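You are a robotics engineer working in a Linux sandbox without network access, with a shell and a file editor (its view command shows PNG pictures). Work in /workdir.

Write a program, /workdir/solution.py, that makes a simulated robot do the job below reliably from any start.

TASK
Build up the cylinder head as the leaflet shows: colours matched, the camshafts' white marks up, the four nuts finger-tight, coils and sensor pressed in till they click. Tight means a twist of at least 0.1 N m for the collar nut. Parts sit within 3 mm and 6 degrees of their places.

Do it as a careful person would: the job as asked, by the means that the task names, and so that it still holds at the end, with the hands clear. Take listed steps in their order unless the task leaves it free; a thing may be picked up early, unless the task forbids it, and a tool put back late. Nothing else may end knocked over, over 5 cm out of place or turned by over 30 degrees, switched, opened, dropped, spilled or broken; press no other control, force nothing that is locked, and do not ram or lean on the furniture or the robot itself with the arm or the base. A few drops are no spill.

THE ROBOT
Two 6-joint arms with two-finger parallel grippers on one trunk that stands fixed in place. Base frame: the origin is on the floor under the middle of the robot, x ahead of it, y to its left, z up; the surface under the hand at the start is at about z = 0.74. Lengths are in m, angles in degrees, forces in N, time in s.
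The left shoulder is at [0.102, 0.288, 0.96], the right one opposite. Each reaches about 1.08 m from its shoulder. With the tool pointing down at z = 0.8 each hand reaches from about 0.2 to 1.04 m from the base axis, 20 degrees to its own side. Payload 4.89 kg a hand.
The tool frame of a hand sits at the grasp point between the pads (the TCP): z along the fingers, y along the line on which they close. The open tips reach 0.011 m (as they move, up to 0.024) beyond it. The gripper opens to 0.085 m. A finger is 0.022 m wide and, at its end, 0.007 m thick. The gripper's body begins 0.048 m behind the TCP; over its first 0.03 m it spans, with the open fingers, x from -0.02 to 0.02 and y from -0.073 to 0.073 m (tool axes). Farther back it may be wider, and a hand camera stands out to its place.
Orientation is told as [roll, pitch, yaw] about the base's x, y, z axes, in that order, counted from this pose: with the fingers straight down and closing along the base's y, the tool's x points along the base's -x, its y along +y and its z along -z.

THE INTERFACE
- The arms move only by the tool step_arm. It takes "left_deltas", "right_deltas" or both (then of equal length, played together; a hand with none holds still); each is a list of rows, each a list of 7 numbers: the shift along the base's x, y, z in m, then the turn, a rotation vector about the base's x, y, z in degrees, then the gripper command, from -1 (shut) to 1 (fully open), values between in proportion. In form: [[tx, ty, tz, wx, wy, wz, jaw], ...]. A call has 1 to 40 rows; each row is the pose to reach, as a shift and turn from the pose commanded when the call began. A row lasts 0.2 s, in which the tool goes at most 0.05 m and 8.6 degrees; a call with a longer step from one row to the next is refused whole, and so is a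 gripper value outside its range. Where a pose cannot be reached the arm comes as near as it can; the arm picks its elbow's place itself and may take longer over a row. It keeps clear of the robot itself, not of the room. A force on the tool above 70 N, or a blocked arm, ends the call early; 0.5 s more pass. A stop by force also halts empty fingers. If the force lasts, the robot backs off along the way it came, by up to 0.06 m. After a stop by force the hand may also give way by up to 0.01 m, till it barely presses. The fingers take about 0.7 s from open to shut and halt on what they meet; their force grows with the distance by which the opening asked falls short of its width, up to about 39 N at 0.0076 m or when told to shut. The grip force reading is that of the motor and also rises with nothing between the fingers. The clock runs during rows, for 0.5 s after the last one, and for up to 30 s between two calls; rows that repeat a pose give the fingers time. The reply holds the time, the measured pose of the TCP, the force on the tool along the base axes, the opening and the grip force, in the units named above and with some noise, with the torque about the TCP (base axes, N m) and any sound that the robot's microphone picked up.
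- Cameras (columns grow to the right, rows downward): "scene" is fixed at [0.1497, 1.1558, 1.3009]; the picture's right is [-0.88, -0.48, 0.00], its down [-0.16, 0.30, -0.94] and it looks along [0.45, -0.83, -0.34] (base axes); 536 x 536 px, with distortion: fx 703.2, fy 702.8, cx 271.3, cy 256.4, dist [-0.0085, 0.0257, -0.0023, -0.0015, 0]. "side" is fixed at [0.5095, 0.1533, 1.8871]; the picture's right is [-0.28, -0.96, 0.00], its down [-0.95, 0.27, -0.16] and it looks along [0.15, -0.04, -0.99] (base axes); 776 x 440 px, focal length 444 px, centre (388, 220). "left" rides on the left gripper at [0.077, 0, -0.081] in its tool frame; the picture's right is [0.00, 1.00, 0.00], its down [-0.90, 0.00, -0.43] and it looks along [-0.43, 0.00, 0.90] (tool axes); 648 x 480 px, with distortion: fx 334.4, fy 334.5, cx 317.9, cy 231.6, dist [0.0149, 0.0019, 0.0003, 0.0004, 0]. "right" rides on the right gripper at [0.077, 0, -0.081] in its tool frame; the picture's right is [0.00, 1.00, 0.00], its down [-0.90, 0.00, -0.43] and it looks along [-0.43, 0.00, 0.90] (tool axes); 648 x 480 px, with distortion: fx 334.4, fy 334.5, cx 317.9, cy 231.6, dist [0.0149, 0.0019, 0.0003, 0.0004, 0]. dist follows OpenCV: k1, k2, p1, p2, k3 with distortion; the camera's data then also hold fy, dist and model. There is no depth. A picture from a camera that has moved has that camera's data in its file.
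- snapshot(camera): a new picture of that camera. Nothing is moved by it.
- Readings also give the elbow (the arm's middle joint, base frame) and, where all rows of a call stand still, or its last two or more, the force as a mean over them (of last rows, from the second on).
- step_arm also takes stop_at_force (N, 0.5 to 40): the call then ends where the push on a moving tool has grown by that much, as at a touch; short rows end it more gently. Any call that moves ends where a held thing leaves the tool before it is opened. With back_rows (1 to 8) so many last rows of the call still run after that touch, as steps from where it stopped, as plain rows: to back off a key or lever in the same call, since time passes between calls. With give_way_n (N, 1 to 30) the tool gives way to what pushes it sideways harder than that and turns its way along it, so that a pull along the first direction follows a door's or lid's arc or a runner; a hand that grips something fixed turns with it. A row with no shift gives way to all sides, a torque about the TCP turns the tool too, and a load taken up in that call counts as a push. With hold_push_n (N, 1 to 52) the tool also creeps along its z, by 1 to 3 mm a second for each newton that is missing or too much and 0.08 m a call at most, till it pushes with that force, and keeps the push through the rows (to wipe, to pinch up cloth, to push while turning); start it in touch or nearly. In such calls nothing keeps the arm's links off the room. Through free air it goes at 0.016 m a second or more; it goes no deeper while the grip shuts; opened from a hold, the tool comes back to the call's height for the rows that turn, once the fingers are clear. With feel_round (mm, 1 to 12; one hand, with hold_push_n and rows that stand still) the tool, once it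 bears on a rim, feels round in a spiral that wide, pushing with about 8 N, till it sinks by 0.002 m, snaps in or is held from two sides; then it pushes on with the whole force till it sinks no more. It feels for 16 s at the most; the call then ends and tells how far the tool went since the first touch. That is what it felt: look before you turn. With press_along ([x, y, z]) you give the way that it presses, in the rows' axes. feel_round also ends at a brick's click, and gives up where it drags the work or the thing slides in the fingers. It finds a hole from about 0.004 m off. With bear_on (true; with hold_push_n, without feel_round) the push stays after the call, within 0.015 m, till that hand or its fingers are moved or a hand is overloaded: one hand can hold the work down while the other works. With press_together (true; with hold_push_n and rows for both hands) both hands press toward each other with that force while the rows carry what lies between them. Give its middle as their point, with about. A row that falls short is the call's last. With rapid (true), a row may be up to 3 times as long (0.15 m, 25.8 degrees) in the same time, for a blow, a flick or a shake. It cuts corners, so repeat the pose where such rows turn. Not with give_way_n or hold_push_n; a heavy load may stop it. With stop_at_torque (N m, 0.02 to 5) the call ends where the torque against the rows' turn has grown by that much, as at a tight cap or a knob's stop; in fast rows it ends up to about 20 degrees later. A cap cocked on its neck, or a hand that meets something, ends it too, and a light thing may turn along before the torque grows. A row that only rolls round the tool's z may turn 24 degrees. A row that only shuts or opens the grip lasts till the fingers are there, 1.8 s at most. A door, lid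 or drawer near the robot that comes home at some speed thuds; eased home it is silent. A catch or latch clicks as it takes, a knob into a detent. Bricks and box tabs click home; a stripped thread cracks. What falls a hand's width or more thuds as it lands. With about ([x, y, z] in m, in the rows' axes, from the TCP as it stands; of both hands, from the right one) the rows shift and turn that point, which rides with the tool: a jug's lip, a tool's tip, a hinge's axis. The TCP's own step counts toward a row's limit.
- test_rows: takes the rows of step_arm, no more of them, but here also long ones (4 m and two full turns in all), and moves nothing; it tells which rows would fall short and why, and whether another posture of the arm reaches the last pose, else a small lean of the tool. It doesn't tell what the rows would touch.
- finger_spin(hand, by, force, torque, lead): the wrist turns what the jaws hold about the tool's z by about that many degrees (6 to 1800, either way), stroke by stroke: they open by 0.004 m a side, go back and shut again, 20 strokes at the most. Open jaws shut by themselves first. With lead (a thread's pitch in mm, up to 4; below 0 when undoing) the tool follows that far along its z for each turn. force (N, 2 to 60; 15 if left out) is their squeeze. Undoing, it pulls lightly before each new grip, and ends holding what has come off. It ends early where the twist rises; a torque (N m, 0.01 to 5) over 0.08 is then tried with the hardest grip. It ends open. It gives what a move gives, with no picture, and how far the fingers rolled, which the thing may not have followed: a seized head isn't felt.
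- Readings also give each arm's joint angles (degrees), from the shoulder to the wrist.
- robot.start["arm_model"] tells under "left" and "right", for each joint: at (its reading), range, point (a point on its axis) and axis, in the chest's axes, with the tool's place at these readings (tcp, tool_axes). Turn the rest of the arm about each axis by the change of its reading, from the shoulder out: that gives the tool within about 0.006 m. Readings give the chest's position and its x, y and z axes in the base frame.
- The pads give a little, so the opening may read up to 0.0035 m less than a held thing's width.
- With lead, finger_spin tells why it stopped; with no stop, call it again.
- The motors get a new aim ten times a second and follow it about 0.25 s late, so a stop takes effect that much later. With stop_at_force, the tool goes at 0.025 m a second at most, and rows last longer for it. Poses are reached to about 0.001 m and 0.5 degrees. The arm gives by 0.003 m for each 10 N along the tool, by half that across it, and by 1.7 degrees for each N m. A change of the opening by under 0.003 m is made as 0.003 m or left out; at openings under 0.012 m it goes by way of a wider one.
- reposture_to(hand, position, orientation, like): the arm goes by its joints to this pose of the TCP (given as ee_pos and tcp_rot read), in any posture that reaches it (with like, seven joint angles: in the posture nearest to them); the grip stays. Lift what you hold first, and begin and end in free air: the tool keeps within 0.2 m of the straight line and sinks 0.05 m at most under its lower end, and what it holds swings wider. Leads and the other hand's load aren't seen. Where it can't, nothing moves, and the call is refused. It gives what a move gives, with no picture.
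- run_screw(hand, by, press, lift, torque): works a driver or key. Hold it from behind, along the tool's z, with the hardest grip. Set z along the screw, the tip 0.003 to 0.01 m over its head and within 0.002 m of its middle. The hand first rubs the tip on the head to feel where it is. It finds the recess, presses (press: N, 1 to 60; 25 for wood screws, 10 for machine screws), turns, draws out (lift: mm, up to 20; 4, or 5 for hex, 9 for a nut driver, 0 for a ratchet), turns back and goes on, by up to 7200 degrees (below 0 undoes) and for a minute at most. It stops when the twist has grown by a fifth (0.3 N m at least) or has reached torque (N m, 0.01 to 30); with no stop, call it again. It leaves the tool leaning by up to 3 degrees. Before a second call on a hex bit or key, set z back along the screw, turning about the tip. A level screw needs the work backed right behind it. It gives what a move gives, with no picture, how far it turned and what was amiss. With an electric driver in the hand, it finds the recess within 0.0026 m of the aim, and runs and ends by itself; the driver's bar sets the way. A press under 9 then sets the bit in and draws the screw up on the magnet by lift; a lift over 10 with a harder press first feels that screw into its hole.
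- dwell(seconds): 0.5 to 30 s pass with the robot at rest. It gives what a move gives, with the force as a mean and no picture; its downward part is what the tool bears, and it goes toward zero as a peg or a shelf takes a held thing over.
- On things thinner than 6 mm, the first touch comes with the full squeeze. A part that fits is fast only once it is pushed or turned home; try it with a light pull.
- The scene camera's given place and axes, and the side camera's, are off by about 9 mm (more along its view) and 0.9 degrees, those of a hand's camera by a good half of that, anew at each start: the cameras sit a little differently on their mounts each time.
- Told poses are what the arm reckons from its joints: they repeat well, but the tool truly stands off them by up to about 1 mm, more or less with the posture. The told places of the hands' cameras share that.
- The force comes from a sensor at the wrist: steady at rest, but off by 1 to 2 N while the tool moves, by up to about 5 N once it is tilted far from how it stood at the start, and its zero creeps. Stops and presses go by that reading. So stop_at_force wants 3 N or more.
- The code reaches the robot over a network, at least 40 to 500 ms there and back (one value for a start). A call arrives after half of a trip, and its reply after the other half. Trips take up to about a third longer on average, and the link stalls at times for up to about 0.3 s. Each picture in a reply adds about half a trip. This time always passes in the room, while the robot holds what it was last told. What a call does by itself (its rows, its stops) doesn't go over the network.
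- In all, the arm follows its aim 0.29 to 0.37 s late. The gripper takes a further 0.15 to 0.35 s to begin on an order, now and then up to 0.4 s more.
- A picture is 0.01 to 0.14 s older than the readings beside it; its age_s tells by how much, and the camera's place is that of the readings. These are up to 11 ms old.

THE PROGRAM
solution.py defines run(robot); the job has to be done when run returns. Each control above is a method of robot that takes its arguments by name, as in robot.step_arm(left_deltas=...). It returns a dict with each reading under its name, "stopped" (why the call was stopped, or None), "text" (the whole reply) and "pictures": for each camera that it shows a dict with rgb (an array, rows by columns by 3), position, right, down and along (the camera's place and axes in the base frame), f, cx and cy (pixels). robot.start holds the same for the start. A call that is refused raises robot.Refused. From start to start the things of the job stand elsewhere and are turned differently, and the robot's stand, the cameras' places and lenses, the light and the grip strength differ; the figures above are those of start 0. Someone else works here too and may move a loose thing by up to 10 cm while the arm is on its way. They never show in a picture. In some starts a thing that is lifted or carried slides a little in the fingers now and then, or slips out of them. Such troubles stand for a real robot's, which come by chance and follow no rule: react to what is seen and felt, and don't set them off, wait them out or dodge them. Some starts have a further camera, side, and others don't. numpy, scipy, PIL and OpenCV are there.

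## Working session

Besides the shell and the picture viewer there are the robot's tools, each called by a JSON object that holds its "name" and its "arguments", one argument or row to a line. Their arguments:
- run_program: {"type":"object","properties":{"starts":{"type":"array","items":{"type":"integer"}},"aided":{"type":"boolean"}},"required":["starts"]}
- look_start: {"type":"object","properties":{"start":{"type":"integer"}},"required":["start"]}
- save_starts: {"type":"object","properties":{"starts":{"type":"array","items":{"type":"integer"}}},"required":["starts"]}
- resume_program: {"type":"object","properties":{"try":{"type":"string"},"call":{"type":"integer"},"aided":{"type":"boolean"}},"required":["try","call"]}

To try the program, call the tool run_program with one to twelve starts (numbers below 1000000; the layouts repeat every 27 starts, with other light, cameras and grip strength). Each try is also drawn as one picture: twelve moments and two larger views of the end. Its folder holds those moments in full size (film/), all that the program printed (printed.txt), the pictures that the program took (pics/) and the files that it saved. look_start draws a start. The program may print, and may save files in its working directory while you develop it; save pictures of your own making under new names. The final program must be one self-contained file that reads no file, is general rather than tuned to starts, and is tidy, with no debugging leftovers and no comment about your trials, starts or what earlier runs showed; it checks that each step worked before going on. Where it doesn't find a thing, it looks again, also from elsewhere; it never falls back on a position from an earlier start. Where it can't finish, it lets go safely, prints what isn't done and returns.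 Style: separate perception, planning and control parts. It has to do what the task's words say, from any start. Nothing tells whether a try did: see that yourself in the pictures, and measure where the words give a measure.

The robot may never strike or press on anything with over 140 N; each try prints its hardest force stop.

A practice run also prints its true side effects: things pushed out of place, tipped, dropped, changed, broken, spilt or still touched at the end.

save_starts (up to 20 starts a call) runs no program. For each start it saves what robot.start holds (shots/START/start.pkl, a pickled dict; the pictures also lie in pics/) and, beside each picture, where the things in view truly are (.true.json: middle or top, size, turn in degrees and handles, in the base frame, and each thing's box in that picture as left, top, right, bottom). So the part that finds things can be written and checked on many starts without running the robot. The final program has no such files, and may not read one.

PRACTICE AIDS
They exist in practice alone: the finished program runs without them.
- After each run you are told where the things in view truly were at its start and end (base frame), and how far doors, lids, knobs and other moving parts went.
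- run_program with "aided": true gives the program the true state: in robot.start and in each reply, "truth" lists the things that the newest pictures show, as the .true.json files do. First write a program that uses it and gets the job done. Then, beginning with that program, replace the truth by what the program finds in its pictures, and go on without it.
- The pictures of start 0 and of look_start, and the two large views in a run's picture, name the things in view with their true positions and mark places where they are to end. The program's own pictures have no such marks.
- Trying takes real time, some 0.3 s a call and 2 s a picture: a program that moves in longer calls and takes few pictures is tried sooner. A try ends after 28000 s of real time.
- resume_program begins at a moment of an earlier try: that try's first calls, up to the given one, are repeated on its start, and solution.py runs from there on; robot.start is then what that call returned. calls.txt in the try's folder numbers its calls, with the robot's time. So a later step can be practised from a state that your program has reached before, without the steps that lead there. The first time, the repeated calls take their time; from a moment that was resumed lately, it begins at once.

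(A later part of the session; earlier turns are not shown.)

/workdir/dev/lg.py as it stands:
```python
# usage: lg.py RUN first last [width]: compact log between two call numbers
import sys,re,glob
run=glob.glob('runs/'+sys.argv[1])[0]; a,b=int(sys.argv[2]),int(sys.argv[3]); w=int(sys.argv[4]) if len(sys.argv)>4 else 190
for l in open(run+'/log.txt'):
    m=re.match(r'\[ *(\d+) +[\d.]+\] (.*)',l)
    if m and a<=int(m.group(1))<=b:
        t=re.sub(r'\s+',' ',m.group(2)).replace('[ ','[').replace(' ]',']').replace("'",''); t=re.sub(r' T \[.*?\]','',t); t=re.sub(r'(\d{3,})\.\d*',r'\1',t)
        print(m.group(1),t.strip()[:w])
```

```bash
cd /workdir && cat src/37_fallen.py src/53_carrying.py src/54_views.py src/60_arm.py
```

```text
def sphere_points(count):
    heights = np.linspace(-1, 1, 2 * count + 1)[1::2]
    angles = np.arange(count) * np.pi * (3 - np.sqrt(5))
    return np.stack([np.cos(angles) * np.sqrt(1 - heights ** 2), np.sin(angles) * np.sqrt(1 - heights ** 2), heights], -1)


SIGHTS = sphere_points(160)


@lru_cache(maxsize=None)
def silhouettes(kind):
    """For each of the SIGHTS, points on a kind's outlines, and points a little farther along them."""
    result = []
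    for eye in kind.middle + 0.3 * SIGHTS:
        points, tangents, _, _ = outline_points(kind.outlines, eye)
        seen = np.flatnonzero(~hidden(eye, points, kind.solids, -0.3 * MM))
        seen = seen[np.linspace(0, len(seen) - 1, 32).astype(int)]
        result.append(np.concatenate([points[seen], points[seen] + MM * tangents[seen]]))
    return np.array(result)


class EdgeMap:
    """How much more than elsewhere a view shows edges of each direction round each pixel."""

    BINS = 8

    def __init__(self, view, tolerance):
        image = np.sqrt(view.rgb + 10)
        across, down = (cv2.Sobel(image, -1, dx, 1 - dx, scale=0.25) for dx in (1, 0))
        slopes = np.array([np.linalg.norm(down * np.cos(a) - across * np.sin(a), axis=-1)
                           for a in np.arange(self.BINS) * np.pi / self.BINS], np.float32)
        edges = np.clip((slopes - 0.15) / 0.6, 0, 1) * (slopes > 0.9 * slopes.max(0)) * ~view.covered(view.screens, MM)
        near = [cv2.GaussianBlur(cv2.dilate(edge, disc(tolerance)), (0, 0), tolerance / 2) for edge in edges]
        self.view, self.maps = view, np.array([edge - 0.7 * cv2.GaussianBlur(edge, (0, 0), 4 * tolerance) for edge in near])
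        self.maps[:, [0, -1]] = self.maps[:, :, [0, -1]] = 0

    def scores(self, kind, poses):
        """How well the edges agree with a part at each of these poses."""
        eyes = np.einsum("ni,nij->nj", self.view.eye - poses[:, :3, 3], poses[:, :3, :3]) - kind.middle
        pixels = self.view.project(place(poses, silhouettes(kind)[np.argmax(eyes @ SIGHTS.T, axis=1)]))
        pixels, onward = np.split(pixels, 2, axis=1)
        bins = np.round(heading(onward - pixels) * self.BINS / 180).astype(int) % self.BINS
        return self.maps[(bins, *self.view.cells(pixels))].mean(1)


class Dragnet:
    """Finds a part however it has come to rest, by trying it out on whatever is not bare bench."""

    RADIUS = 0.16

    def __init__(self, survey, near, allowed):
        self.survey, self.near, step, radius = survey, near, 4 * MM, self.RADIUS
        self.views = sorted(survey.views, key=lambda view: not view.shows(near[None], (), 40)[0])[:8]
        self.edges = [EdgeMap(view, 2.5 * MM / view.pixel_size(near)) for view in self.views]
        self.relief = Relief(survey.known, near - radius - 0.12, near + radius + 0.12, step, -2 * MM)
        self.relief.heights = np.maximum(self.relief.heights + 2 * MM, survey.level)
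        marks = np.arange(-radius, radius, step)
        places = near * [1, 1, 0] + grid(marks, marks, [0])
        self.places = places[(np.linalg.norm(places - near * [1, 1, 0], axis=1) < radius) & allowed(places)]
        self.places = self.places[self.relief.under(self.places) < survey.level + 0.13]

    def tinted(self, tint, points, grow=0.0):
        """In how many views the tint shows within a distance of each point; for a negative one, all round it."""
        count = 0
        for view in self.views:
            mask = np.uint8(self.survey.tints[view][tint] & ~view.covered(view.screens))
            kernel = disc(2 * abs(grow) / view.pixel_size(self.near))
            mask = (cv2.dilate if grow > 0 else cv2.erode)(mask, kernel)
            mask[[0, -1]] = mask[:, [0, -1]] = 0
            count = count + mask[view.cells(view.project(points))]
        return count

    def resting_poses(self, kind):
        """The poses in which the part could lie: in any way if it is short, else tipped as its supports make it."""
        columns = self.places[:, None] + (self.relief.under(self.places)[:, None, None] + np.arange(5, 50, 8)[:, None] * MM) * EZ
        possible = self.tinted("bench", columns, -3 * MM) == 0
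        banded = kind.tint != "hole" and kind.radius > 0.022
        if banded:
            possible &= self.tinted(kind.tint, columns, np.linalg.norm(kind.mark - kind.middle) + 8 * MM) > 0
        places, shape = self.places[possible.any(1)], kind.skin - kind.middle
        step = np.degrees(5 * MM / kind.radius)
        lying, poses = swing(kind.axis, EX), []
        for yaw in np.arange(0, 180 if kind is BRIDGE else 360, step) if len(places) else ():
            tilts = np.linspace(-90, 90, 9) if kind.radius < 0.03 else np.linspace(-16, 16, 33) * min(step * 0.75, 4)
            turns = turn(EZ, yaw) @ turn(EY, tilts) @ lying
            heights = np.array([self.relief.bearing(places, shape @ R.T) for R in turns])
            lowest = heights <= heights.min(0) + (9 * MM if kind.radius < 0.03 else 1e-6)
            chosen, spots = np.nonzero(lowest)
            if kind.radius < 0.03:
                heights = np.minimum(heights, heights.min(0) + 2 * MM)
            poses.append(pose(places[spots] + heights[lowest][:, None] * EZ - turns[chosen] @ kind.middle, turns[chosen]))
        poses = np.concatenate(poses + [np.zeros((0, 4, 4))])
        spine = kind.middle + np.outer([-0.7, 0, 0.7], kind.axis) * np.abs(shape @ kind.axis).max()
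        poses = poses[(self.tinted("bench", place(poses, spine), -3 * MM) == 0).all(1)]
        return poses[self.tinted(kind.tint, place(poses, kind.mark[None])[:, 0], 4 * MM) > 0] if banded else poses

    def candidates(self, kind, further=()):
        """The best fits of a part, from the most promising of its resting poses and from some further ones."""
        poses = self.resting_poses(kind)
        scores = np.concatenate([sum(edges.scores(kind, batch) for edges in self.edges)
                                 for batch in np.array_split(poses, len(poses) // 4000 + 1)])
        ends = place(poses, kind.middle + np.outer([-1, 1], kind.axis) * kind.radius)
        starts = [T for T in further if np.linalg.norm(T[:2, 3] - self.near[:2]) < 2 * self.RADIUS]
        while len(starts) < 24 + len(further) and scores.max(initial=0) > 0:
            starts.append(poses[np.argmax(scores)])
            scores[np.linalg.norm(ends - ends[np.argmax(scores)], axis=-1).max(1) < 9 * MM] = 0
        fits = sorted(self.fitted(kind, starts), key=lambda fit: -fit.merit)[:4]
        fits = self.fitted(kind, [T for fit in fits for T in (fit.pose, *kind.mistakable(fit.pose))])
        self.fits, self.count = fits, len(poses)  #dev
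        return [likeliest(kind, fits)] if fits else []

    def fitted(self, kind, starts):
        fits = [refit(kind, T, self.views, self.survey.known, 4 * MM, 6.0) for T in starts]
        return [fit for fit in fits if self.survey.has_room_for(Thing(kind, fit.pose))]


def carrying_turns(A, B, long_way):
    """Tool orientations from A's to B's that turn the load about the vertical and tip it no more than needed."""
    tip = swing(A[:3, :3] @ B[2, :3], EZ)
    yaw = heading(B[:3, :3] @ A[:3, :3].T @ tip.T @ EX)
    yaw -= 360.0 * np.sign(yaw) * long_way
    shares = np.linspace(0, 1, int(np.hypot(yaw, np.linalg.norm(turn_vector(tip))) / 10) + 2)
    return turn(EZ, shares * yaw) @ Rotation.from_rotvec(np.outer(shares, turn_vector(tip)), degrees=True).as_matrix() @ A[:3, :3]


def cheapest_path(heights, risks, wrists, first, last, step):
    """The cheapest path between two nodes of a lattice of orientations and places, as indices; or None."""
    nodes = np.arange(heights.size).reshape(heights.shape)
    edges = []
    for turning, x, y in product((0, 1), (-1, 0, 1), (-1, 0, 1)):
        a = nodes[:len(nodes) - turning, 1:-1, 1:-1].ravel()
        b = a + (turning * nodes.shape[1] + x) * nodes.shape[2] + y
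        length = step * np.linalg.norm([turning, x, y]) + np.abs(heights.take(a) - heights.take(b)) + 1e-6
        cost = length * (risks.take(a) + risks.take(b))
        edges.append(np.array([cost, a, b])[:, np.isfinite(cost) & (np.abs(wrists.take(a) - wrists.take(b)) < 60)])
    cost, a, b = np.concatenate(edges, axis=1)
    graph = csr_matrix((cost, (a.astype(int), b.astype(int))), shape=(nodes.size,) * 2)
    _, before = dijkstra(graph, indices=nodes[first], return_predecessors=True)
    path = [nodes[last]]
    while before[path[-1]] >= 0:
        path.append(before[path[-1]])
    return np.unravel_index(path[::-1], nodes.shape) if len(path) > 1 else None


def low_way(arm, A, B, thing, hold, scene, obstacles):
    """A way to carry a part from tool pose A to B close over the bench, so that it can't fall far; or None."""
    step, gap, body = 10 * MM, 10 * MM, arm.body()
    middle = place(inverse(hold), thing.kind.middle)
    shape, load = body.points.reshape(-1, 3) - middle, place(inverse(hold), thing.kind.skin) - middle
    ends = np.array([place(A, middle), place(B, middle)])
    low, high = ends.min(0) - 0.16, ends.max(0) + 0.16
    places = np.stack(np.meshgrid(*(np.arange(low[i], high[i], step) for i in (0, 1)), [0.0], indexing="ij"), -1)[:, :, 0]
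    first, last = (tuple(np.round((end - low)[:2] / step).astype(int)) for end in ends)
    relief = Relief(scene.obstacles(thing), low - 0.15, high + 0.15, step / 2, gap)
    ground = Relief(scene.obstacles(thing), low, high, step / 2).under(places)
    clutter = 4.0 * (maximum_filter(ground, 3) > scene.level + 3 * MM)
    brink = 1 + np.exp(np.clip(0.09 - scene.to_edge(places), -1, 0.12) / 0.03)
    for long_way in (False, True):
        turns = carrying_turns(A, B, long_way)
        heights = np.array([relief.bearing(places, shape @ R.T) for R in turns]) + MM
        falls = heights + (turns[:, 2] @ load.T).min(1)[:, None, None] - minimum_filter(ground, 3)
        poses = pose(places + heights[..., None] * EZ - (turns @ middle)[:, None, None], turns[:, None, None])
        usable = arm.planner.reaches(poses, 2 * MM, 1.0)
        usable[0][first] = usable[-1][last] = True
        risks = np.where(usable, 1 + clutter + brink * falls / 0.015, np.inf)
        path = cheapest_path(heights, risks, arm.kinematics.solve(poses)[0][..., 5], (0, *first), (-1, *last), step)
        if path is not None:
            points = uniform_filter1d(places[path[1:]], 3, axis=0, mode="nearest")
            points[[0, -1]] = ends
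            points[:, 2] = maximum_filter(heights[path], 3)
            points[[0, -1], 2] = np.maximum(points[[0, -1], 2], ends[:, 2])
            stops = np.concatenate([A[None], pose(points - turns[path[0]] @ middle, turns[path[0]]), B[None]])
            way = arm.planner.drawn_in(in_rows(stops, 0.016, 7.0), MM)
            if arm.planner.keeps_clear(np.concatenate([A[None], way]), body, obstacles, 0.0):
                return way
    return None


def in_rows(stops, step, turn_step):
    """A way through these poses, the first left out, in even rows of at most this length and turn."""
    sizes = [max(np.divide(apart(a, b), (step, turn_step))) + 1e-6 for a, b in zip(stops, stops[1:])]
    marks = np.r_[0, np.cumsum(sizes)]
    rows = np.interp(np.linspace(0, marks[-1], int(marks[-1]) + 2)[1:], marks, np.arange(len(stops)))
    return np.array([between(stops[i], stops[i + 1], row - i) for row in rows for i in [min(int(row), len(stops) - 2)]])


def orientations(leans, spin_step=20):
    """Tool orientations with each of these leans, in eight directions, and with spins all round."""
    vectors = [lean * turn(EZ, way) @ EX for lean in leans for way in range(0, 360, 45 if lean else 360)]
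    spins = np.arange(-180.0, 180.0, spin_step)
    return tool_rotation(np.repeat(vectors, len(spins), axis=0), np.tile(spins, len(vectors)))


VIEW_TURNS = orientations((0, 14, 28, 42))
VIEW_AIM = unit([0.0, -0.12, 1.0])


def best_view(arm, target, distances, obstacles, slant=10.0, wrist=None, avoid=()):
    """The tool pose from which the arm's camera best sees the target, and its cost; or None.

    slant is the wanted angle of the view from the vertical, wrist the wanted angle of the last
    joint, and avoid lists camera places that the view should differ from.
    """
    turns = np.tile(VIEW_TURNS, (len(distances), 1, 1))
    distance = np.repeat(distances, len(VIEW_TURNS))
    sight = turns @ arm.mount[:3, :3] @ VIEW_AIM
    eyes = target - sight * distance[:, None]
    poses = pose(eyes - turns @ arm.mount[:3, 3], turns)
    wrists = arm.kinematics.solve(poses)[0][:, 5]
    wanted = arm.wrist if wrist is None else wrist
    cost = (np.abs(angle_between(sight, -EZ) - slant) / 10 + angle_between(turns[:, :, 2], -EZ) / 40
            + np.abs(wrists - wanted) / (120 if wrist is None else 15) + np.abs(distance - distances[0]) / 0.04)
    for eye in avoid:
        cost += np.maximum(30 - angle_between(sight, target - eye), 0) / 4
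    order = np.argsort(cost)
    order = order[arm.planner.reaches(poses[order], 15 * MM)]
    body = arm.body()
    for batch in np.array_split(order, len(order) // 40 + 1):
        for i in batch[arm.planner.clearance(poses[batch], body, obstacles, 0.02) > 0.012] if len(batch) else ():
            if not hidden(eyes[i], (target - 0.02 * sight[i])[None], [s for s in obstacles if s.distance(target) > 0]).any():
                return poses[i], cost[i]
    return None


# ======================================================================================
# CONTROL: one arm with its gripper and camera
# ======================================================================================

class Trouble(Exception):
    """A step did not work as planned. The greater its weight, the less is to be hoped from trying again."""

    def __init__(self, text, weight=1):
        super().__init__(text)
        self.weight = weight


class Arm:
    def __init__(self, robot, side):
        self.robot, self.side = robot, side
        self.kinematics = Kinematics(robot.start, side)
        self.planner = Planner(self.kinematics)
        outward = turn(EZ, 45 * np.sign(self.kinematics.shoulder[1]))
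        self.parking = pose(self.kinematics.shoulder + outward @ [0.38, 0, 0.22], outward @ TOOL_DOWN)
        self.offset, self.clicked = np.zeros(3), False
        self.take_in(robot.start)
        self.asked = self.opening
        self.mount = inverse(self.pose) @ camera_frame(robot.start["pictures"][side])
        self.gains = np.ones(3)
        self.load, self.barred = (), []

    def take_in(self, reply, aim=None):
        """Keeps the readings. Rows count from the commanded pose, which is not told: aim is the estimate of it."""
        def reading(name):
            return np.array(reply[f"{self.side}_{name}"], float)
        rotation = Rotation.from_euler("xyz", reading("tcp_rot"), degrees=True).as_matrix()
        self.pose = pose(reading("ee_pos") + self.offset, rotation @ TOOL_DOWN)
        self.force, self.torque = reading("force"), reading("ft_torque")
        self.opening = float(np.clip(reading("grip_width"), 0.0, FINGER_OPEN))
        self.clicked |= any(sound in str(reply.get("heard")) for sound in ("snap", "click"))
        self.reply = reply  #dev
        if aim is None or not np.less(apart(aim, self.pose), (1.6 * MM, 1.0)).all():
            aim = self.pose
        self.aim = between(aim, self.pose, 0.15)

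    def follow(self, poses, opening=None, hold=0, **options):
        """Moves through the poses, one to a row. Gives the reason if the motion was stopped."""
        if opening is not None:
            self.asked = opening
        jaw = float(np.clip(2 * self.asked / FINGER_OPEN - 1, -1, 1))
        poses = np.concatenate([poses, np.repeat(poses[-1:], hold, axis=0)])
        while len(poses):
            turns = turn_vector(poses[:, :3, :3] @ self.aim[:3, :3].T)
            count = min(40, *np.flatnonzero(np.linalg.norm(turns, axis=1) > 165) + 1, len(poses))
            rows = np.column_stack([poses[:, :3, 3] - self.aim[:3, 3], turns, np.full(len(poses), jaw)])
            try:
                reply = self.robot.step_arm(**{f"{self.side}_deltas": rows[:count].tolist()}, **options)
            except self.robot.Refused as refusal:
                return str(refusal)
            self.take_in(reply, None if reply["stopped"] else poses[count - 1])
            poses = poses[count:]
            if reply["stopped"]:
                return reply["stopped"]
            if len(poses) and not np.less(apart(self.aim, poses[0]), (0.049, 8.5)).all():
                return "the arm fell short"
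        return None

    def slide(self, target, step=0.03, **options):
        return self.follow(glide(self.aim, target, step=step), **options)

    def rise(self, height, step=0.015, **options):
        return self.follow(self.planner.drawn_in(glide(self.aim, shifted(self.aim, height * EZ), step=step), 2 * MM), **options)

    def withdraw(self):
        """Takes the open fingers off a part and up."""
        self.follow(self.planner.drawn_in(np.array([drawn_back(self.aim, height * MM) for height in (6, 18, 35, 45)]), 2 * MM))

    def close_in(self, target, height):
        """Comes down to the target as withdraw leaves it, feeling its way. Tells whether something was met."""
        way = np.concatenate([glide(self.aim, drawn_back(target, height), step=0.02),
                              [drawn_back(target, left) for left in np.linspace(height, 0, 6)[1:]]])
        return bool(self.follow(self.planner.drawn_in(way, MM), stop_at_force=5))

    def settle(self, target, within=0.35 * MM):
        """Goes to the target, and takes out the level distance that the joints' friction leaves."""
        self.slide(target, hold=1)
        for _ in range(3):
            miss = (target[:3, 3] - self.pose[:3, 3]) * [1, 1, 0]
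            if np.linalg.norm(miss) < within or self.follow(shifted(self.aim, 0.6 * miss)[None]):
                break

    def feel_down(self, depth, force, step):
        """Goes straight down by at most this depth, in steps. Tells whether something was met on the way."""
        drops = np.linspace(0, depth, int(np.ceil(depth / step)) + 1)[1:]
        return bool(self.follow(shifted(np.tile(self.aim, (len(drops), 1, 1)), -drops[:, None] * EZ), stop_at_force=force))

    def press(self, force, rows=3, **options):
        """Pushes straight down with this force."""
        return self.follow(self.aim[None], hold=rows - 1, hold_push_n=force, press_along=[0, 0, -1], **options)

    def spin(self, angle, **options):
        """Turns what the fingers hold, stroke by stroke. Gives how far, and whether the twist stopped it."""
        try:
            reply = self.robot.finger_spin(hand=self.side, by=angle, lead=np.sign(angle) * THREAD_PITCH / MM, **options)
        except self.robot.Refused as refusal:
            return 0.0, str(refusal)
        self.take_in(reply)
        self.asked = self.opening
        return reply["fingers rolled"], reply["stopped"]

    def grip(self, opening):
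        self.follow(self.aim[None], opening)

    @property
    def wrist(self):
        return self.kinematics.solve(self.pose)[0][5]

    def body(self):
        return hand_body(round(max(self.opening, self.asked), 3), self.load, 3 * MM)

    def solids(self, T):
        """The room that this arm takes up with its tool at T, for the other one to keep out of."""
        points = [self.kinematics.shoulder, *self.kinematics.solve(T)[2], T[:3, 3]]
        return [bar((a - 0.07 * unit(b - a)) / MM, (b + 0.07 * unit(b - a)) / MM, 100) for a, b in zip(points, points[1:])]

    def look(self):
        view = View(self.robot.snapshot(camera=self.side)["pictures"][self.side])
        view.arm, view.told_tool, view.opening = self, shifted(self.pose, -self.offset), self.opening
        return self.corrected(view)

    def corrected(self, view):
        """A view of this arm's camera, given what is known by now of the camera and the arm."""
        tips, links, _ = hand_solids(view.opening)
        view.tool = shifted(view.told_tool, self.offset)
        view.frame, view.screens = view.tool @ self.mount, moved(tips + links, view.tool)
        view.balance(self.gains)
        return view

    def shift_by(self, offset):
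        """Takes into account that the tool truly stands this far off its told place."""
        self.pose, self.aim = shifted(np.array([self.pose, self.aim]), offset - self.offset)
        self.offset = offset
```

```bash
cd /workdir && cat src/52_collision.py src/20_things.py; cat dev/common.py dev/harness.py
```

```text
class Body:
    """Clusters of surface points that ride with the tool, each with the gap it wants to keep."""

    CLUSTER = 16

    def __init__(self, groups):
        clusters, gaps = [], []
        for solids, step, gap in groups:
            pending = [solid.skin(step) for solid in solids]
            while pending:
                points = pending.pop()
                if len(points) > self.CLUSTER:
                    order = np.argsort(points[:, np.argmax(np.ptp(points, axis=0))], kind="stable")
                    pending += np.array_split(points[order], 2)
                else:
                    clusters.append(np.resize(points, (self.CLUSTER, 3)))
                    gaps.append(gap)
        self.points, self.gaps = np.array(clusters), np.array(gaps)
        self.centres = self.points.mean(1)
        self.radii = np.linalg.norm(self.points - self.centres[:, None], axis=-1).max(1)

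    def clearance(self, poses, obstacles, cap=8 * MM):
        """For each tool pose, the room left beyond the wanted gaps, told up to cap."""
        result = np.full(len(poses), cap)
        centres = place(poses, self.centres)
        margins = self.radii + self.gaps + cap
        for obstacle, near in neighbours(centres, margins, obstacles):
            rows, clusters = np.nonzero((obstacle.distance(centres[:, near]) < margins[near]) & (result > -5 * MM)[:, None])
            distances = obstacle.distance(place(poses[rows], self.points[near[clusters]]))
            np.minimum.at(result, rows, distances.min(-1, initial=1.0) - self.gaps[near[clusters]])
        return result


def neighbours(tracks, margins, obstacles):
    """Each obstacle that may come within the margins of some tracks (poses x tracks x 3), with those tracks."""
    low, high = tracks.min(0, initial=9.0) - margins[:, None], tracks.max(0, initial=-9.0) + margins[:, None]
    bounds = np.array([obstacle.bounds for obstacle in obstacles]).reshape(-1, 2, 3)
    near = ((bounds[:, None, 0] < high) & (bounds[:, None, 1] > low)).all(-1)
    return [(obstacles[i], np.flatnonzero(near[i])) for i in np.flatnonzero(near.any(1))]


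@lru_cache(maxsize=64)
def hand_body(opening, load=(), load_gap=0.0):
    tips, links, body = hand_solids(opening)
    return Body([(tips, 4.5 * MM, 0.8 * MM), (links, 8 * MM, 2.5 * MM), (body, 11 * MM, 5 * MM),
                 (load, 7 * MM, load_gap)])


def lean_and_spin(R):
    """A tool orientation as its lean from straight down (a rotation vector) and its spin about the vertical."""
    lean = swing(-EZ, R[:3, 2])
    return turn_vector(lean), heading((lean.T @ R[:3, :3] @ TOOL_DOWN)[:, 0])


def tool_rotation(lean, spin):
    return Rotation.from_rotvec(lean, degrees=True).as_matrix() @ turn(EZ, spin) @ TOOL_DOWN


def glide(A, B, long_way=False, step=0.04, turn_step=7.0):
    """Poses from A (left out) to B along a straight line, starting and ending gently."""
    (lean_a, spin_a), (lean_b, spin_b) = lean_and_spin(A), lean_and_spin(B)
    spin = wrap(spin_b - spin_a)
    spin -= 360.0 * np.sign(spin) * long_way
    rows = max(np.linalg.norm(B[:3, 3] - A[:3, 3]) / step,
               np.hypot(np.linalg.norm(lean_b - lean_a), 1.15 * spin) / turn_step)
    speeds = np.ones(1) if rows < 0.3 else np.r_[0.5, np.ones(int(np.ceil(rows)) - 1), 0.5]
    share = np.cumsum(speeds)[:, None] / speeds.sum()
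    return pose(A[:3, 3] + share * (B[:3, 3] - A[:3, 3]),
                tool_rotation(lean_a + share * (lean_b - lean_a), spin_a + share[:, 0] * spin))


class Planner:
    """Finds poses and ways that one arm can take among the obstacles."""

    WRIST_RADIUS = 0.075

    def __init__(self, kinematics):
        self.kinematics = kinematics

    def reaches(self, poses, spare=6 * MM, margin=4.0):
        joints, left, _ = self.kinematics.solve(poses)
        limits = self.kinematics.limits
        inside = ((joints > limits[:, 0] + margin) & (joints < limits[:, 1] - margin)).all(-1)
        return inside & (left > spare) & (left < 0.62) & (np.abs(joints[..., 4] - 90) < 66)

    def clearance(self, poses, body, obstacles, cap=8 * MM):
        """Room round the hand, its load and the wrist at each pose."""
        joints = self.kinematics.solve(poses)[2]
        links = np.concatenate([joints, (joints[:, 1:] + joints[:, :-1]) / 2], axis=1)
        result = body.clearance(poses, obstacles, cap)
        for obstacle, near in neighbours(links, np.full(links.shape[1], self.WRIST_RADIUS + cap), obstacles):
            result = np.minimum(result, obstacle.distance(links[:, near]).min(-1) - self.WRIST_RADIUS)
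        return result

    def drawn_in(self, poses, spare=12 * MM):
        """The poses, drawn towards the shoulder where they lie out of reach."""
        for _ in range(3):
            lack = np.maximum(spare - self.kinematics.solve(poses)[1], 0.0)
            inward = unit((self.kinematics.shoulder - poses[..., :3, 3]) * [1, 1, 0])
            poses = shifted(poses, 1.1 * lack[..., None] * inward)
        return poses

    def leg(self, A, B):
        """A straight way from A to B on which the wrist turns the way that its stop allows, or None."""
        spare = min(12 * MM, *self.kinematics.solve(np.array([A, B]))[1])
        for long_way in (False, True):
            poses = self.drawn_in(glide(A, B, long_way), spare)
            joints = self.kinematics.solve(np.concatenate([A[None], poses]))[0]
            if np.abs(np.diff(joints, axis=0)).max() < 60 and np.abs(joints[:, 5]).max() < 174.5:
                return poses
        return None

    def column(self, T, height):
        """Poses from T up to this height, as straight up as the reach allows."""
        if height < T[2, 3] + MM:
            return T[None]
        spare = min(12 * MM, self.kinematics.solve(T)[1])
        return np.concatenate([T[None], self.drawn_in(glide(T, shifted(T, (height - T[2, 3]) * EZ)), spare)])

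    def keeps_clear(self, poses, body, obstacles, room):
        """Whether a way leaves this much room, or near its ends as much as there is."""
        poses = halved(halved(poses))
        clearances = self.clearance(poses, body, obstacles, 0.02)
        gone = np.linalg.norm(poses[:, None, :3, 3] - poses[[0, -1], :3, 3], axis=-1)
        wanted = np.min(clearances[[0, -1]] - 1.5 * MM + np.maximum(gone - 0.04, 0) / 6, axis=1)
        return (clearances >= np.minimum(wanted, room)).all()

    def way(self, A, B, body, obstacles):
        """The lowest way from A to B that keeps clear, going up, across and down if need be; or None."""
        low, high = sorted([A[2, 3], B[2, 3]])
        for room, height in product((0.012, 0.0), (low, *np.arange(high, max(low + 0.4, high + 0.1), 0.035))):
            up, down = self.column(A, height), self.column(B, height)
            across = self.leg(up[-1], down[-1])
            if across is not None:
                poses = np.concatenate([up, across, down[-2::-1]]) if len(down) > 1 else np.concatenate([up, across])
                if self.keeps_clear(poses, body, obstacles, room):
                    return poses[1:]
        return None


def halved(poses):
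    """A way with a further pose in the middle of each step."""
    middles = (poses[1:] + poses[:-1]) / 2
    middles[:, :3, :3] = Rotation.from_matrix(middles[:, :3, :3]).as_matrix()
    result = np.empty((2 * len(poses) - 1, 4, 4))
    result[::2], result[1::2] = poses, middles
    return result


# ======================================================================================
# THE THINGS: shapes in mm, each in a frame of its own
# ======================================================================================

# The head's frame lies in the middle of its deck, x towards the sprockets, y towards the inlet.
DECK_HEIGHT = 66.0
WALL_TOP, BOSS_TOP, STUD_TOP = 22.5, 28.0, 52.0
ROW_Y = {"blue": 36.0, "red": -36.0}
BORE_X = (-62.0, 62.0, -28.0, 28.0)
WELL_X = (-45.0, 45.0)
WALL_X = (-90.0, 90.0)
STUD_Y = (60.0, -60.0)
LABEL_Y = 62.0
THREAD_PITCH = 1.25 * MM
CUE = {"blue": BLUE, "red": RED}
# The part of the bench that is searched and worked in, as limits along the head's x and y.
ZONE = np.array([(-560.0, 560.0), (-340.0, 440.0)])


def saddle_walls(foot, top, cue=ANY):
    """The two end walls of the head or of the cradle, with their slots for the camshafts."""
    solids, outlines = [], []
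    for x in WALL_X:
        solids.append(box((x - 10, x + 10), (-73, 73), (foot, top - 9)))
        for y in ((-73.2, -45), (-27, 27), (45, 73.2)):
            solids.append(box((x - 10, x + 10), y, (top - 9, top)))
            outlines += rectangle((x - 9.9, x + 9.9), y, top, cue, 5.0)
    return solids, outlines


def head_model():
    solids, outlines = saddle_walls(0, WALL_TOP)
    solids += [box((-100, 100), (-73, 73), (-DECK_HEIGHT, -0.6)), box((-107, 107), (-82, 82), (-DECK_HEIGHT, -9)),
               box((-123, 123), (-62, 62), (-DECK_HEIGHT, 11 - DECK_HEIGHT)), rod(12.2, 0, BOSS_TOP)]
    solids += [bar((x, -89, -33), (x, 89, -33), 19) for x in WELL_X]
    solids += [rod(4, WALL_TOP, STUD_TOP, x, y) for x in WALL_X for y in STUD_Y]
    for colour, radius in (("blue", 14.45), ("red", 13.05)):
        middle = np.sign(ROW_Y[colour]) * LABEL_Y
        outlines += [Ring(radius, -0.5, DARK, x, ROW_Y[colour], 20) for x in BORE_X]
        outlines += rectangle((-69.85, 69.85), (middle - 5.93, middle + 5.93), 0.5, CUE[colour], 3.5)
    outlines += [Ring(10.47, -0.5, DARK, x, count=20) for x in WELL_X]
    return Model(solids, outlines + [Ring(12.2, BOSS_TOP), Ring(8.05, BOSS_TOP - 0.2, DARK, count=16)])


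HEAD = head_model()
DECK_SPOTS = np.array([(x, y, 0) for x in (-45, -8, 0, 8, 45) for y in (-50, -18, 18, 50)], float) * MM

FINGER_OPEN = 0.0853


def fingertip(opening):
    """How far the fingertips stand beyond the TCP at this opening."""
    return (np.sqrt(57.5 ** 2 - (opening / MM / 2 - 5.7) ** 2) - 33.0) * MM


def hand_solids(opening):
    """The hand in its tool frame: its fingertips, its linkages and its body."""
    half, tip = opening / MM / 2, fingertip(opening) / MM
    crank = np.arcsin(37 / 57.5) - np.arcsin((half - 5.7) / 57.5) - 0.117
    tips, links = [], []
    for side in (-1, 1):
        knuckle = (0, side * (30.6 + 31.7 * np.cos(crank)), -83.5 + 31.7 * np.sin(crank))
        tips += [box((-11, 11), (side * half, side * (half + 7)), (tip - 37.5, tip)),
                 box((-8.5, 8.5), (side * (half + 7), side * (half + 13.3)), (tip - 37.5, tip - 6))]
        links += [box((-14, 14), (side * (half + 1), side * (half + 20)), (tip - 50, tip - 37.5)),
                  bar((0, side * (half + 25), tip - 44), knuckle, 15, 8),
                  bar((0, side * (half + 7.5), tip - 44), (0, side * 13, -77), 19, 6)]
    body = [box((-20, 20), (-26, 26), (-64, -48)), box((-20, 20), (-46, 46), (-102, -64)), rod(39, -200, -101),
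            box((-57, -30), (-19, 19), (-122, -83)), bar((87, 0, -111), (76, 0, -87), 15, 16)]
    return tips, links, body


import pickle,glob,sys,os,time,json
exec(''.join(open(f).read() for f in sorted(glob.glob('/workdir/src/*.py'))))
log=(lambda *a:print("   ",*a)) if os.environ.get("LOG") else lambda *a:None
np.set_printoptions(precision=2,suppress=True,linewidth=200)
def sheet(ims,cols,out):
    h=max(i.shape[0] for i in ims); w=max(i.shape[1] for i in ims)
    ims=[cv2.copyMakeBorder(np.ascontiguousarray(i),0,h-i.shape[0],0,w-i.shape[1],cv2.BORDER_CONSTANT) for i in ims]
    while len(ims)%cols: ims.append(np.zeros_like(ims[0]))
    cv2.imwrite(out,np.vstack([np.hstack(ims[i:i+cols]) for i in range(0,len(ims),cols)])[...,::-1])
def ortho(view,T,xr,yr,res=0.25,grid=10,gain=1.0):
    xs=np.arange(xr[0],xr[1]+1e-6,res); ys=np.arange(yr[1],yr[0]-1e-6,-res)
    P=np.stack(list(np.meshgrid(xs,ys))+[np.zeros((len(ys),len(xs)))],-1)*MM
    px=view.project(place(T,P)).astype(np.float32)
    im=np.clip(cv2.remap(view.raw,px,None,cv2.INTER_CUBIC)*gain,0,255).astype(np.uint8)
    if grid:
        o=im.copy()
        for x in np.arange(np.ceil(xr[0]/grid)*grid,xr[1],grid):
            u=int(round((x-xr[0])/res)); cv2.line(o,(u,0),(u,im.shape[0]),(255,255,0),1); cv2.putText(im,f'{x:.0f}',(u+2,10),0,0.35,(0,255,255))
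        for y in np.arange(np.ceil(yr[0]/grid)*grid,yr[1],grid):
            v=int(round((yr[1]-y)/res)); cv2.line(o,(0,v),(im.shape[1],v),(255,255,0),1); cv2.putText(im,f'{y:.0f}',(2,v-2),0,0.35,(0,255,255))
        im=cv2.addWeighted(im,0.7,o,0.3,0)
    return im
def overlay(view,items,sc=3,pad=15,crop=True,others=(),gain=1.0):
    im=cv2.resize(np.clip(view.raw*gain,0,255).astype(np.uint8),None,fx=sc,fy=sc,interpolation=cv2.INTER_CUBIC); allp=[]
    for model,T in items:
        m=Match(view,model,T,2,others); px=view.project(place(T,m.points)); e=m.errors(T); allp.append(px)
        for p,ee,w in zip(px,e,m.weights):
            cv2.circle(im,tuple(np.round(((p+0.5)*sc-0.5)*16).astype(int)),16,(0,255,0) if abs(ee)<0.8 and w>0.3 else (255,0,255),-1,cv2.LINE_AA,4)
    if crop and len(np.vstack(allp)):
        a=np.vstack(allp); lo=np.maximum(a.min(0)-pad,0).astype(int)*sc; hi=(a.max(0)+pad).astype(int)*sc
        im=im[lo[1]:hi[1],lo[0]:hi[0]]
    return im
def fit_dims(views,builder,dims,pose_of,spread,dspread=3.0,reaches=(5,4,3,2,2),others=(),fixed=()):
    names=[k for k in dims if k not in fixed]; dims=dict(dims); x=np.zeros(len(spread)); n=len(x); tot=np.zeros(len(names))
    for reach in reaches:
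        M=builder(**dims); T=pose_of(x); data=[]
        for v in views:
            eye=place(inverse(T),v.eye); P=outline_points(M.outlines,eye)[0]
            m=Match(v,M,T,reach,others)
            if not len(m.points): continue
            idx=np.array([np.argmin(np.linalg.norm(P-q,axis=1)) for q in m.points]); J=[]
            for k in names:
                for eps in(1e-4,-1e-4):
                    Q=outline_points(builder(**{**dims,k:dims[k]+eps}).outlines,eye)[0]
                    if len(Q)==len(P): break
                J.append((Q-P)[idx]/eps if len(Q)==len(P) else 0*P[idx])
            data.append((m,np.array(J)))
        def res(y):
            T=pose_of(y[:n])
            return np.concatenate([dot(m.view.project(place(T,m.points+np.tensordot(y[n:],J,1)))-m.edges,m.normals) for m,J in data])
        y,sd=robust_solve(res,np.concatenate([m.weights for m,J in data]),np.r_[spread,[dspread]*len(names)],np.r_[x,np.zeros(len(names))],0.45*reach)
        x=y[:n]
        for k,dv in zip(names,y[n:]): dims[k]+=dv
    print({k:round(float(v),2) for k,v in dims.items()},'x',x,'px',np.median(np.abs(res(y))).round(2))
    return dims,pose_of(x)
def load0(pattern,run='runs/004_start0'):
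    c=pickle.load(open('dev/cal1.pkl','rb')); out=[]
    fing=[box((-12,12),(s*42,s*60),(-60,12)) for s in(-1,1)]
    for f in sorted(glob.glob(f'{run}/{pattern}.pkl')):
        p=pickle.load(open(f,'rb')); F=c['frames'].get(f,camera_frame(p)@c['corr'][p['cam']])
        if f in c['frames']: F=c['H']['left']@inverse(c['H'][p['cam']])@F
        out.append(View(p,F,screens=moved(fing,pose(p['p'],p['R'])))); out[-1].pic=p
    return out,shifted(c['H']['left'],[0,0,0.0005])
def sweep(views,T,xr,yr,zs):
    o=[]
    for z in zs:
        ims=[]
        for v in views:
            g=cv2.cvtColor(ortho(v,T@pose([0,0,z*MM]),xr,yr,0.5,0),cv2.COLOR_RGB2GRAY).astype(np.float32)
            g=np.log(g+10); m=np.hypot(cv2.Sobel(g,-1,1,0),cv2.Sobel(g,-1,0,1)); ims.append(np.minimum(m,0.8))
        o.append(np.mean(np.mean(ims,0)**3))
    return zs[int(np.argmax(o))],np.array(o)
def run_views(run,cal=None,idx=None):
    rec=pickle.load(open(f'{run}/rec.pkl','rb')); files=[f for f in sorted(glob.glob(f'{run}/pics/*.png'),key=lambda f:int(os.path.basename(f).split('_')[0])) if '/000_' not in f]; out=[]
    for i,(r,f) in enumerate(zip(rec,files)):
        if idx is not None and i not in idx: continue
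        p=json.load(open(f[:-4]+'.json')); p['rgb']=cv2.imread(f)[...,::-1].copy()
        mount,gains=(cal[r['side']][0],cal[r['side']][2]) if cal and r['side'] in cal else (r['mount'],r['gains'])
        t,l,_=hand_solids(r['opening']); v=View(p,r['tool']@mount,gains,moved(t+l,r['tool'])); v.tool=r['tool']; v.side=r['side']; v.index=i; v.rec=r; out.append(v)
    return out
def truth(n):
    d={}
    for f in glob.glob(f'/workdir/shots/{n}/pics/*.true.json'):
        for t in json.load(open(f))['things']: d[(t['name'],tuple(t['centre']))]=t
    return list(d.values())
def surveys():
    for run in sorted(glob.glob('runs/00[56]_*'),key=lambda r:int(r.split('start')[1])):
        cal=pickle.load(open(f'{run}/cal.pkl','rb')); n=int(run.split('start')[1])
        H=list(cal.values())[-1][1].copy(); H[:3,3]=np.mean([c[1][:3,3] for c in cal.values()],0)
        yield n,run_views(run,cal),H
def draw(view,things,sc=1):
    im=cv2.resize(view.raw,None,fx=sc,fy=sc,interpolation=cv2.INTER_CUBIC)
    for t in things:
        for s in t.solids:
            P=s.corners()
            if ((P-view.eye)@view.frame[:3,2]).min()<0.03: continue
            cv2.polylines(im,[cv2.convexHull(np.int32(np.round(((view.project(P)+0.5)*sc-0.5)*16)))],True,(255,255,0),1,cv2.LINE_AA,4)
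    return im
KINDS={k.name:k for k in PARTS+[LEAFLET,BLOCK,CRADLE]}
class FakeRobot:
    def __init__(s,n): s.start=pickle.load(open(f'/workdir/shots/{n}/start.pkl','rb'))
def world(n):
    H,things,bench=pickle.load(open('dev/worlds.pkl','rb'))[n]; sc=Scene(H); sc.bench=bench; sc.things=[Thing(KINDS[k],T) for k,T in things]
    r=FakeRobot(n); return sc,[Arm(r,s) for s in('left','right')]
def state(f):
    st=pickle.load(open(f,'rb')); sc=Scene(st['head']); sc.bench=st['bench']; seats={s.name:s for s in SEATS}
    for k,T,s in st['things']: sc.things.append(Thing(KINDS[k],T)); sc.things[-1].seat=seats.get(s)
    class R: start=st['start']
    arms=[Arm(R,s) for s in('left','right')]
    for a in arms: a.__dict__.update(st['arms'][a.side])
    return sc,arms
TRUE_NAMES={'blue tappet':'blue-dot tappet','red tappet':'red-dot tappet','blue camshaft':'blue-band camshaft','red camshaft':'red-band camshaft','bridge':'bearing bridge','nut':'collar nut'}
def true_near(rec,name,p):
    c=[t for t in rec['truth'] or [] if t['name']==TRUE_NAMES.get(name)]
    return min(c,key=lambda t:np.linalg.norm(np.array(t['centre'])-p)) if c else None
def recs(run): return pickle.load(open(f'{run}/rec.pkl','rb'))


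# ---- development harness ----
import pickle as _pk, time as _tm, traceback as _tb, os as _os
np.set_printoptions(precision=2, suppress=True, linewidth=220)
_LOG = open('log.txt', 'w'); _REC = []; _T0 = _tm.time(); _NOW = [0.0, 0]
def log(*a): print(f'[{_NOW[1]:3d} {_NOW[0]:6.1f}]', *a, file=_LOG, flush=True)
class _Robot:
    def __init__(s, r): s._r = r; s.start = r.start; s.Refused = r.Refused; s.truth = r.start.get('truth'); s.last = r.start
    def __getattr__(s, name):
        f = getattr(s._r, name)
        def call(**kw):
            if _tm.time() - _T0 > float(globals().get('_CAP') or 2400): raise SystemExit('time cap')
            try: rep = f(**kw)
            except s.Refused as e:
                _NOW[1] += 1; log('    . REFUSED', name, e); raise
            _NOW[1] += 1; _NOW[0] = rep.get('time_s', _NOW[0]); s.last = rep; s.truth = rep.get('truth') or s.truth
            if name not in ('snapshot', 'test_rows'):
                h = kw.get('hand') or ('left' if 'left_deltas' in kw else 'right' if 'right_deltas' in kw else (_JOB[0].active or _JOB[0].arms[0]).side)
                extra = [l for l in rep['text'].split('\n') if l and not l.startswith(('time_s', 'left_', 'right_', 'chest', 'left joints', 'right joints'))]
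                rows = kw.get(h + '_deltas')
                log('    .', name.replace('step_arm', ''), h[0], len(rows) if rows else '', {k: (np.round(v, 2).tolist()) for k, v in kw.items() if 'deltas' not in k and k != 'hand'} or '', (np.array(rep[h + '_ee_pos']) * 1000).round(1), np.array(rep[h + '_tcp_rot']), 'F', np.array(rep[h + '_force']), 'T', np.array(rep[h + '_ft_torque']), 'w', round(rep[h + '_grip_width'] * 1000, 1), rep[h + '_finger_force'], ' | '.join(extra))
            return rep
        return call
_look = Arm.look
def _look2(self):
    v = _look(self); v.index = len(_REC); j = _JOB[0]
    _REC.append(dict(side=self.side, tool=self.pose, opening=self.opening, mount=self.mount, gains=self.gains, call=_NOW[1], head=j.scene and j.scene.head, hold=j.hold if j.held else None, held=j.held and j.held.kind.name,
                     things=[(t.kind.name, t.pose, t.seat and t.seat.name) for t in j.scene.things if t is not j.held] if j.scene else [], truth=j.robot.truth))
    _pk.dump(_REC, open('rec.pkl', 'wb')); log('    . look', self.side, v.index)
    return v
Arm.look = _look2
_JOB = [None]; _init = Job.__init__; _fill = Job.fill; _survey = Job.survey
_KINDS = {k.name: k for k in PARTS + [LEAFLET, BLOCK, CRADLE]}
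def _init2(self, robot): _JOB[0] = self; _init(self, robot)
def _save(j, name):
    _pk.dump(dict(call=_NOW[1], start=j.robot.start, head=j.scene.head, bench=j.scene.bench, active=j.active and j.active.side, used=[a.side for a in j.arms],
                  things=[(t.kind.name, t.pose, t.seat and t.seat.name) for t in j.scene.things],
                  arms={a.side: dict(mount=a.mount, gains=a.gains, offset=a.offset, asked=a.asked, pose=a.pose, aim=a.aim, opening=a.opening) for a in j.all_arms}), open(f'state_{name}.pkl', 'wb'))
def _fill2(self, seat):
    if self.is_done(seat): return
    _save(self, seat.name.replace(' ', '')); log('#### STATE before', seat.name, 'call', _NOW[1], 'real', round(_tm.time() - _T0))
    if seat.name == globals().get('_STOP'): raise SystemExit('stop')
    if not globals().get('_DROPS'): return _fill(self, seat)
    _LEFT[0] = 1
    try: _fill(self, seat)
    except Trouble as t: log('GAVE UP', t)
def _survey2(self):
    if not globals().get('_RESUME'):
        _survey(self); log('found', {k: k2.count - self.scene.missing(k2) for k, k2 in _KINDS.items() if self.scene.missing(k2)} or 'all', 'head', self.scene.head[:3, 3] * 1000, [a.offset * 1000 for a in self.arms]); return
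    st = _STATE; seats = {s.name: s for s in SEATS}; _NOW[1] = st['call']
    self.scene = Scene(st['head']); self.scene.bench = st['bench']; self.unknown = []
    for k, T, s in st['things']:
        self.scene.things.append(Thing(_KINDS[k], T)); self.scene.things[-1].seat = seats.get(s); self.scene.things[-1].finished = bool(s)
    for a in self.all_arms:
        a.__dict__.update(st['arms'][a.side]); a.aim = st['arms'][a.side].get('aim', a.pose)
        if a.side == st['active']: self.active = a
    self.arms = [a for a in self.all_arms if a.side in st['used']]
_spin = Job.screw_down; _SPUN = [0]; _LEFT = [0]; _RNG = [None]
def _spin2(self, thing):
    _SPUN[0] += 1
    if _SPUN[0] <= int(globals().get('_SPINS') or 4): return _spin(self, thing)
    self.active.spin(150); log('spin skipped'); self.active.grip(0.021); self.active.rise(0.045); thing.finished = True
_travel = Job.travel
def _travel2(self, arm, target, *without, opening=None, hold=1, way=None):
    if way is not None and _LEFT[0] and len(way) > 8:
        _RNG[0] = _RNG[0] or np.random.default_rng(int(self.robot.start['pictures']['left']['rgb'].sum()) + _NOW[1])
        high = (way[:, 2, 3] - way[0, 2, 3] > 0.02) * 4.0 + 1; high[:3] = 0; i = _RNG[0].choice(len(way), p=high / high.sum())
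        if _RNG[0].random() < float(_DROPS) and (self.held.kind.name not in ('blue tappet', 'red tappet') or _RNG[0].random() < 0.5):
            _LEFT[0] = 0; arm.follow(way[:max(i - 3, 1)]); arm.follow(way[max(i - 3, 1):i + 1], arm.opening + 0.007); arm.rise(0.03); arm.grip(0.0)
            log('FORCED DROP', self.held.kind.name, 'at height', round((place(way[i] @ inverse(self.hold), self.held.kind.skin)[:, 2].min() - self.scene.level) * 1000)); raise Trouble('forced')
        _LEFT[0] = 0
    return _travel(self, arm, target, *without, opening=opening, hold=hold, way=way)
Job.travel = _travel2
Job.screw_down = _spin2
Job.__init__, Job.fill, Job.survey = _init2, _fill2, _survey2
_run = run
def run(robot):
    global _STATE
    r = _Robot(robot)
    if globals().get('_RESUME'): _STATE = _pk.load(open(_RESUME, 'rb')); r.start = _STATE['start']
    try: _run(r)
    except BaseException:
        log(_tb.format_exc()); print(_tb.format_exc().strip().split(chr(10))[-1])
    log('real time', round(_tm.time() - _T0), 'cpu', round(_tm.process_time()))
```

```bash
cd /workdir && python3 dev/lg.py 016_start43 160 175 200; python3 dev/lg.py 016_start43 0 40 150 | head -70
```

```text
160 . l 1 [628 179 780] [-0.1 0.2 -19.3] F [-0.4 0.2 0.5] w 24.8 39.5
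161 . l 5 {stop_at_force: 30} [628 179 792] [-0.1 0.2 -19.3] F [-0.2 0.7 -0.6] w 24.8 40.1
162 . l 27 [678 -36.8 854] [-0.1 -0.2 -89.8] F [-0.3 0.5 0.2] w 24.8 39.7
163 . look left 52
163 in hand [0.94 -0.08 1.28 -0.09 1.24 0.] q 0.84 45 27 wide [-0.13 -0.1 2.51 -0.34 1.99 0.01] 0.93 46 32
163 head seen off by [0.09 0.01 0.14]
164 . l 2 [678 -37.7 850] [-0.2 -1.3 -89.8] F [-0.2 0.7 -0.1] w 24.8 40.1
165 . l 11 {stop_at_force: 8.0} [678 -36.8 834] [-0.1 -1.1 -89.8] F [0. 1.5 0.3] w 24.8 39.6 stopped in row 11 (left hand): the force on the tool changed by as much as was asked; the commanded pose now li
165 lowered [0.3 0.86 1.61] [0. 1.5 0.3]
166 . l 1 [678 -37.8 834] [-0.1 -1. -89.8] F [-0.8 1.1 0.2] w 30.5 0.1
167 . l 4 [678 -37.7 878] [0. -1.1 -89.8] F [0. 0.5 -1.3] w 30.5 0.1
168 . look left 53
168 sits red tappet 2 1 0.74 54 26 [16] [0.02 -0.44 -0.4 -0.34 -0.19 0.]
168 #### STATE before red tappet 3 call 168 real 298
169 . l 8 [670 -52.1 870] [1.2 5.7 -82.2] F [1.2 -0.2 -0.7] w 78.0 2.5 stops so far: 1, the hardest at 82 N | stopped in row 4 (left hand): the force on the tool passed its limit at 82 N (the readings are
169 TROUBLE the left arm did not get to its pose (stopped in row 4 (left hand): the force on the tool passed its limit at 82 N (the readings are from after the stop); the commanded pose is now the measure
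170 . l 6 [624 -173 844] [6.7 12. -59.2] F [1.9 0.4 -0.9] w 85.3 0.1 stops so far: 1, the hardest at 82 N
171 . look left 54
171 track red tappet 1 0.95 62 [0.55 0.48 -0.01 -0.08 -0.29 -9.49]
171 inspected red tappet [620 -135 751] [0.01 -0. 1.]
171 == red tappet 3 left cost 0.5 final True lean 0 0 to [0. 0. 1.]
172 . l 5 [620 -135 809] [-0.2 -0.6 -50.] F [0.4 0.4 -0.6] w 41.3 0.1 stops so far: 1, the hardest at 82 N
173 . look left 55
173 track red tappet 1 0.72 62 [-0.05 -0.1 0. 0.02 0.03 -1.5]
173 track red tappet 2 0.78 124 [-0.02 0.09 0.16 -0.07 -0.2 -0.23]
173 last look [-0.03 -0.01 0.16]
174 . l 7 {stop_at_force: 5} [620 -134 779] [-0.2 -0.5 -51.6] F [0.1 0.6 0.3] w 41.3 0.0 stops so far: 1, the hardest at 82 N
175 . l 1 [619 -134 779] [-0.2 -0.5 -51.6] F [-0.1 0.7 0.9] w 24.8 40.0 stops so far: 1, the hardest at 82 N
1 . l 13 [328 688 1179] [-0.2 -0.1 44.8] F [-0.1 0.1 -0.3] w 85.3 0.1
2 . r 17 [328 -688 1179] [0.1 0. -45.1] F [0.4 0.5 0.] w 85.3 0.0
3 . r 23 [705 -35.7 1139] [-2.3 13.8 79.8] F [-0.2 0.1 -0.1] w 85.3 0.0
4 . look right 0
5 . r 10 [673 -337 1076] [-1.2 13.9 39.6] F [0.4 0.9 -0.6] w 85.3 0.1
6 . look right 1
7 . r 16 [328 -688 1180] [0. -0.3 -44.9] F [0.3 0.2 -0.1] w 85.3 0.0
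8 . l 29 [910 327 1076] [3.7 13.4 -119] F [0.1 -1.1 -0.7] w 85.3 0.0
9 . l 1 [910 327 1076] [3.8 13.4 -119] F [0.1 -0.8 -0.6] w 85.3 0.2
10 . look left 2
11 . l 12 [520 360 1075] [3.6 13.5 -119] F [1.1 -1.6 -0.7] w 85.3 0.0
12 . look left 3
13 . l 29 [328 688 1179] [0. 0. 44.9] F [-0.1 -0.4 -0.3] w 85.3 0.0
14 . r 23 [928 -359 1070] [-11.6 8.1 78.9] F [-0.4 0. 0.5] w 85.3 0.1
15 . look right 4
16 . r 22 [328 -688 1179] [0.2 0. -45.] F [0.5 0.4 0.1] w 85.3 0.0
17 . l 29 [755 241 1091] [17.7 11.6 -121] F [-1.7 -1.1 -0.3] w 85.3 0.1
18 . l 11 [898 92.7 1061] [0.1 28.1 180] F [-1.4 -1.4 0.2] w 85.3 0.1
19 . look left 5
20 . l 11 [992 440 1061] [-2.7 27.8 -140] F [1.4 -2.3 -1.6] w 85.3 0.0
21 . look left 6
22 . l 19 [710 81.8 917] [26.6 -9.3 -162] F [-4.2 0.8 2.4] w 85.3 0.1
23 . look left 7
24 . l 13 [758 59.3 919] [-17.1 -22.6 -96.7] F [-2.2 2. 2.1] w 85.3 0.0
25 . look left 8
26 . l 13 [728 78.7 918] [-22.1 -17.3 -36.5] F [-4.1 0.9 1.5] w 85.3 0.1
27 . look left 9
28 . l 11 [674 28.8 919] [-0.2 -28.1 0.] F [-0.9 -2.1 -0.3] w 85.3 0.1
29 . look left 10
30 . l 12 [670 37.5 918] [-24.9 -13.5 63.] F [-1. -2.7 -0.1] w 85.3 0.0
31 . look left 11
32 . l 10 [680 -0.2 918] [-23.3 -15.7 103] F [1.1 -2. -0.9] w 85.3 0.1
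33 . look left 12
34 . l 22 [328 688 1179] [-0.2 0.1 45.1] F [0.1 -0.2 0.4] w 85.3 0.0
35 . r 28 [638 -149 967] [-11.8 -19.2 122] F [-0.3 -0.9 0.] w 85.3 0.1
36 . r 8 [712 -22.9 916] [-26.5 -9.1 162] F [-0.3 -1.1 0.3] w 85.3 0.0
37 . look right 13
38 . r 13 [759 -1. 918] [16.9 -22.6 96.7] F [-0.5 -0.9 -1.] w 85.3 0.1
39 . look right 14
40 . r 12 [669 37. 917] [-24.9 -13.7 63.2] F [0.3 0.3 1.2] w 85.3 0.1
```

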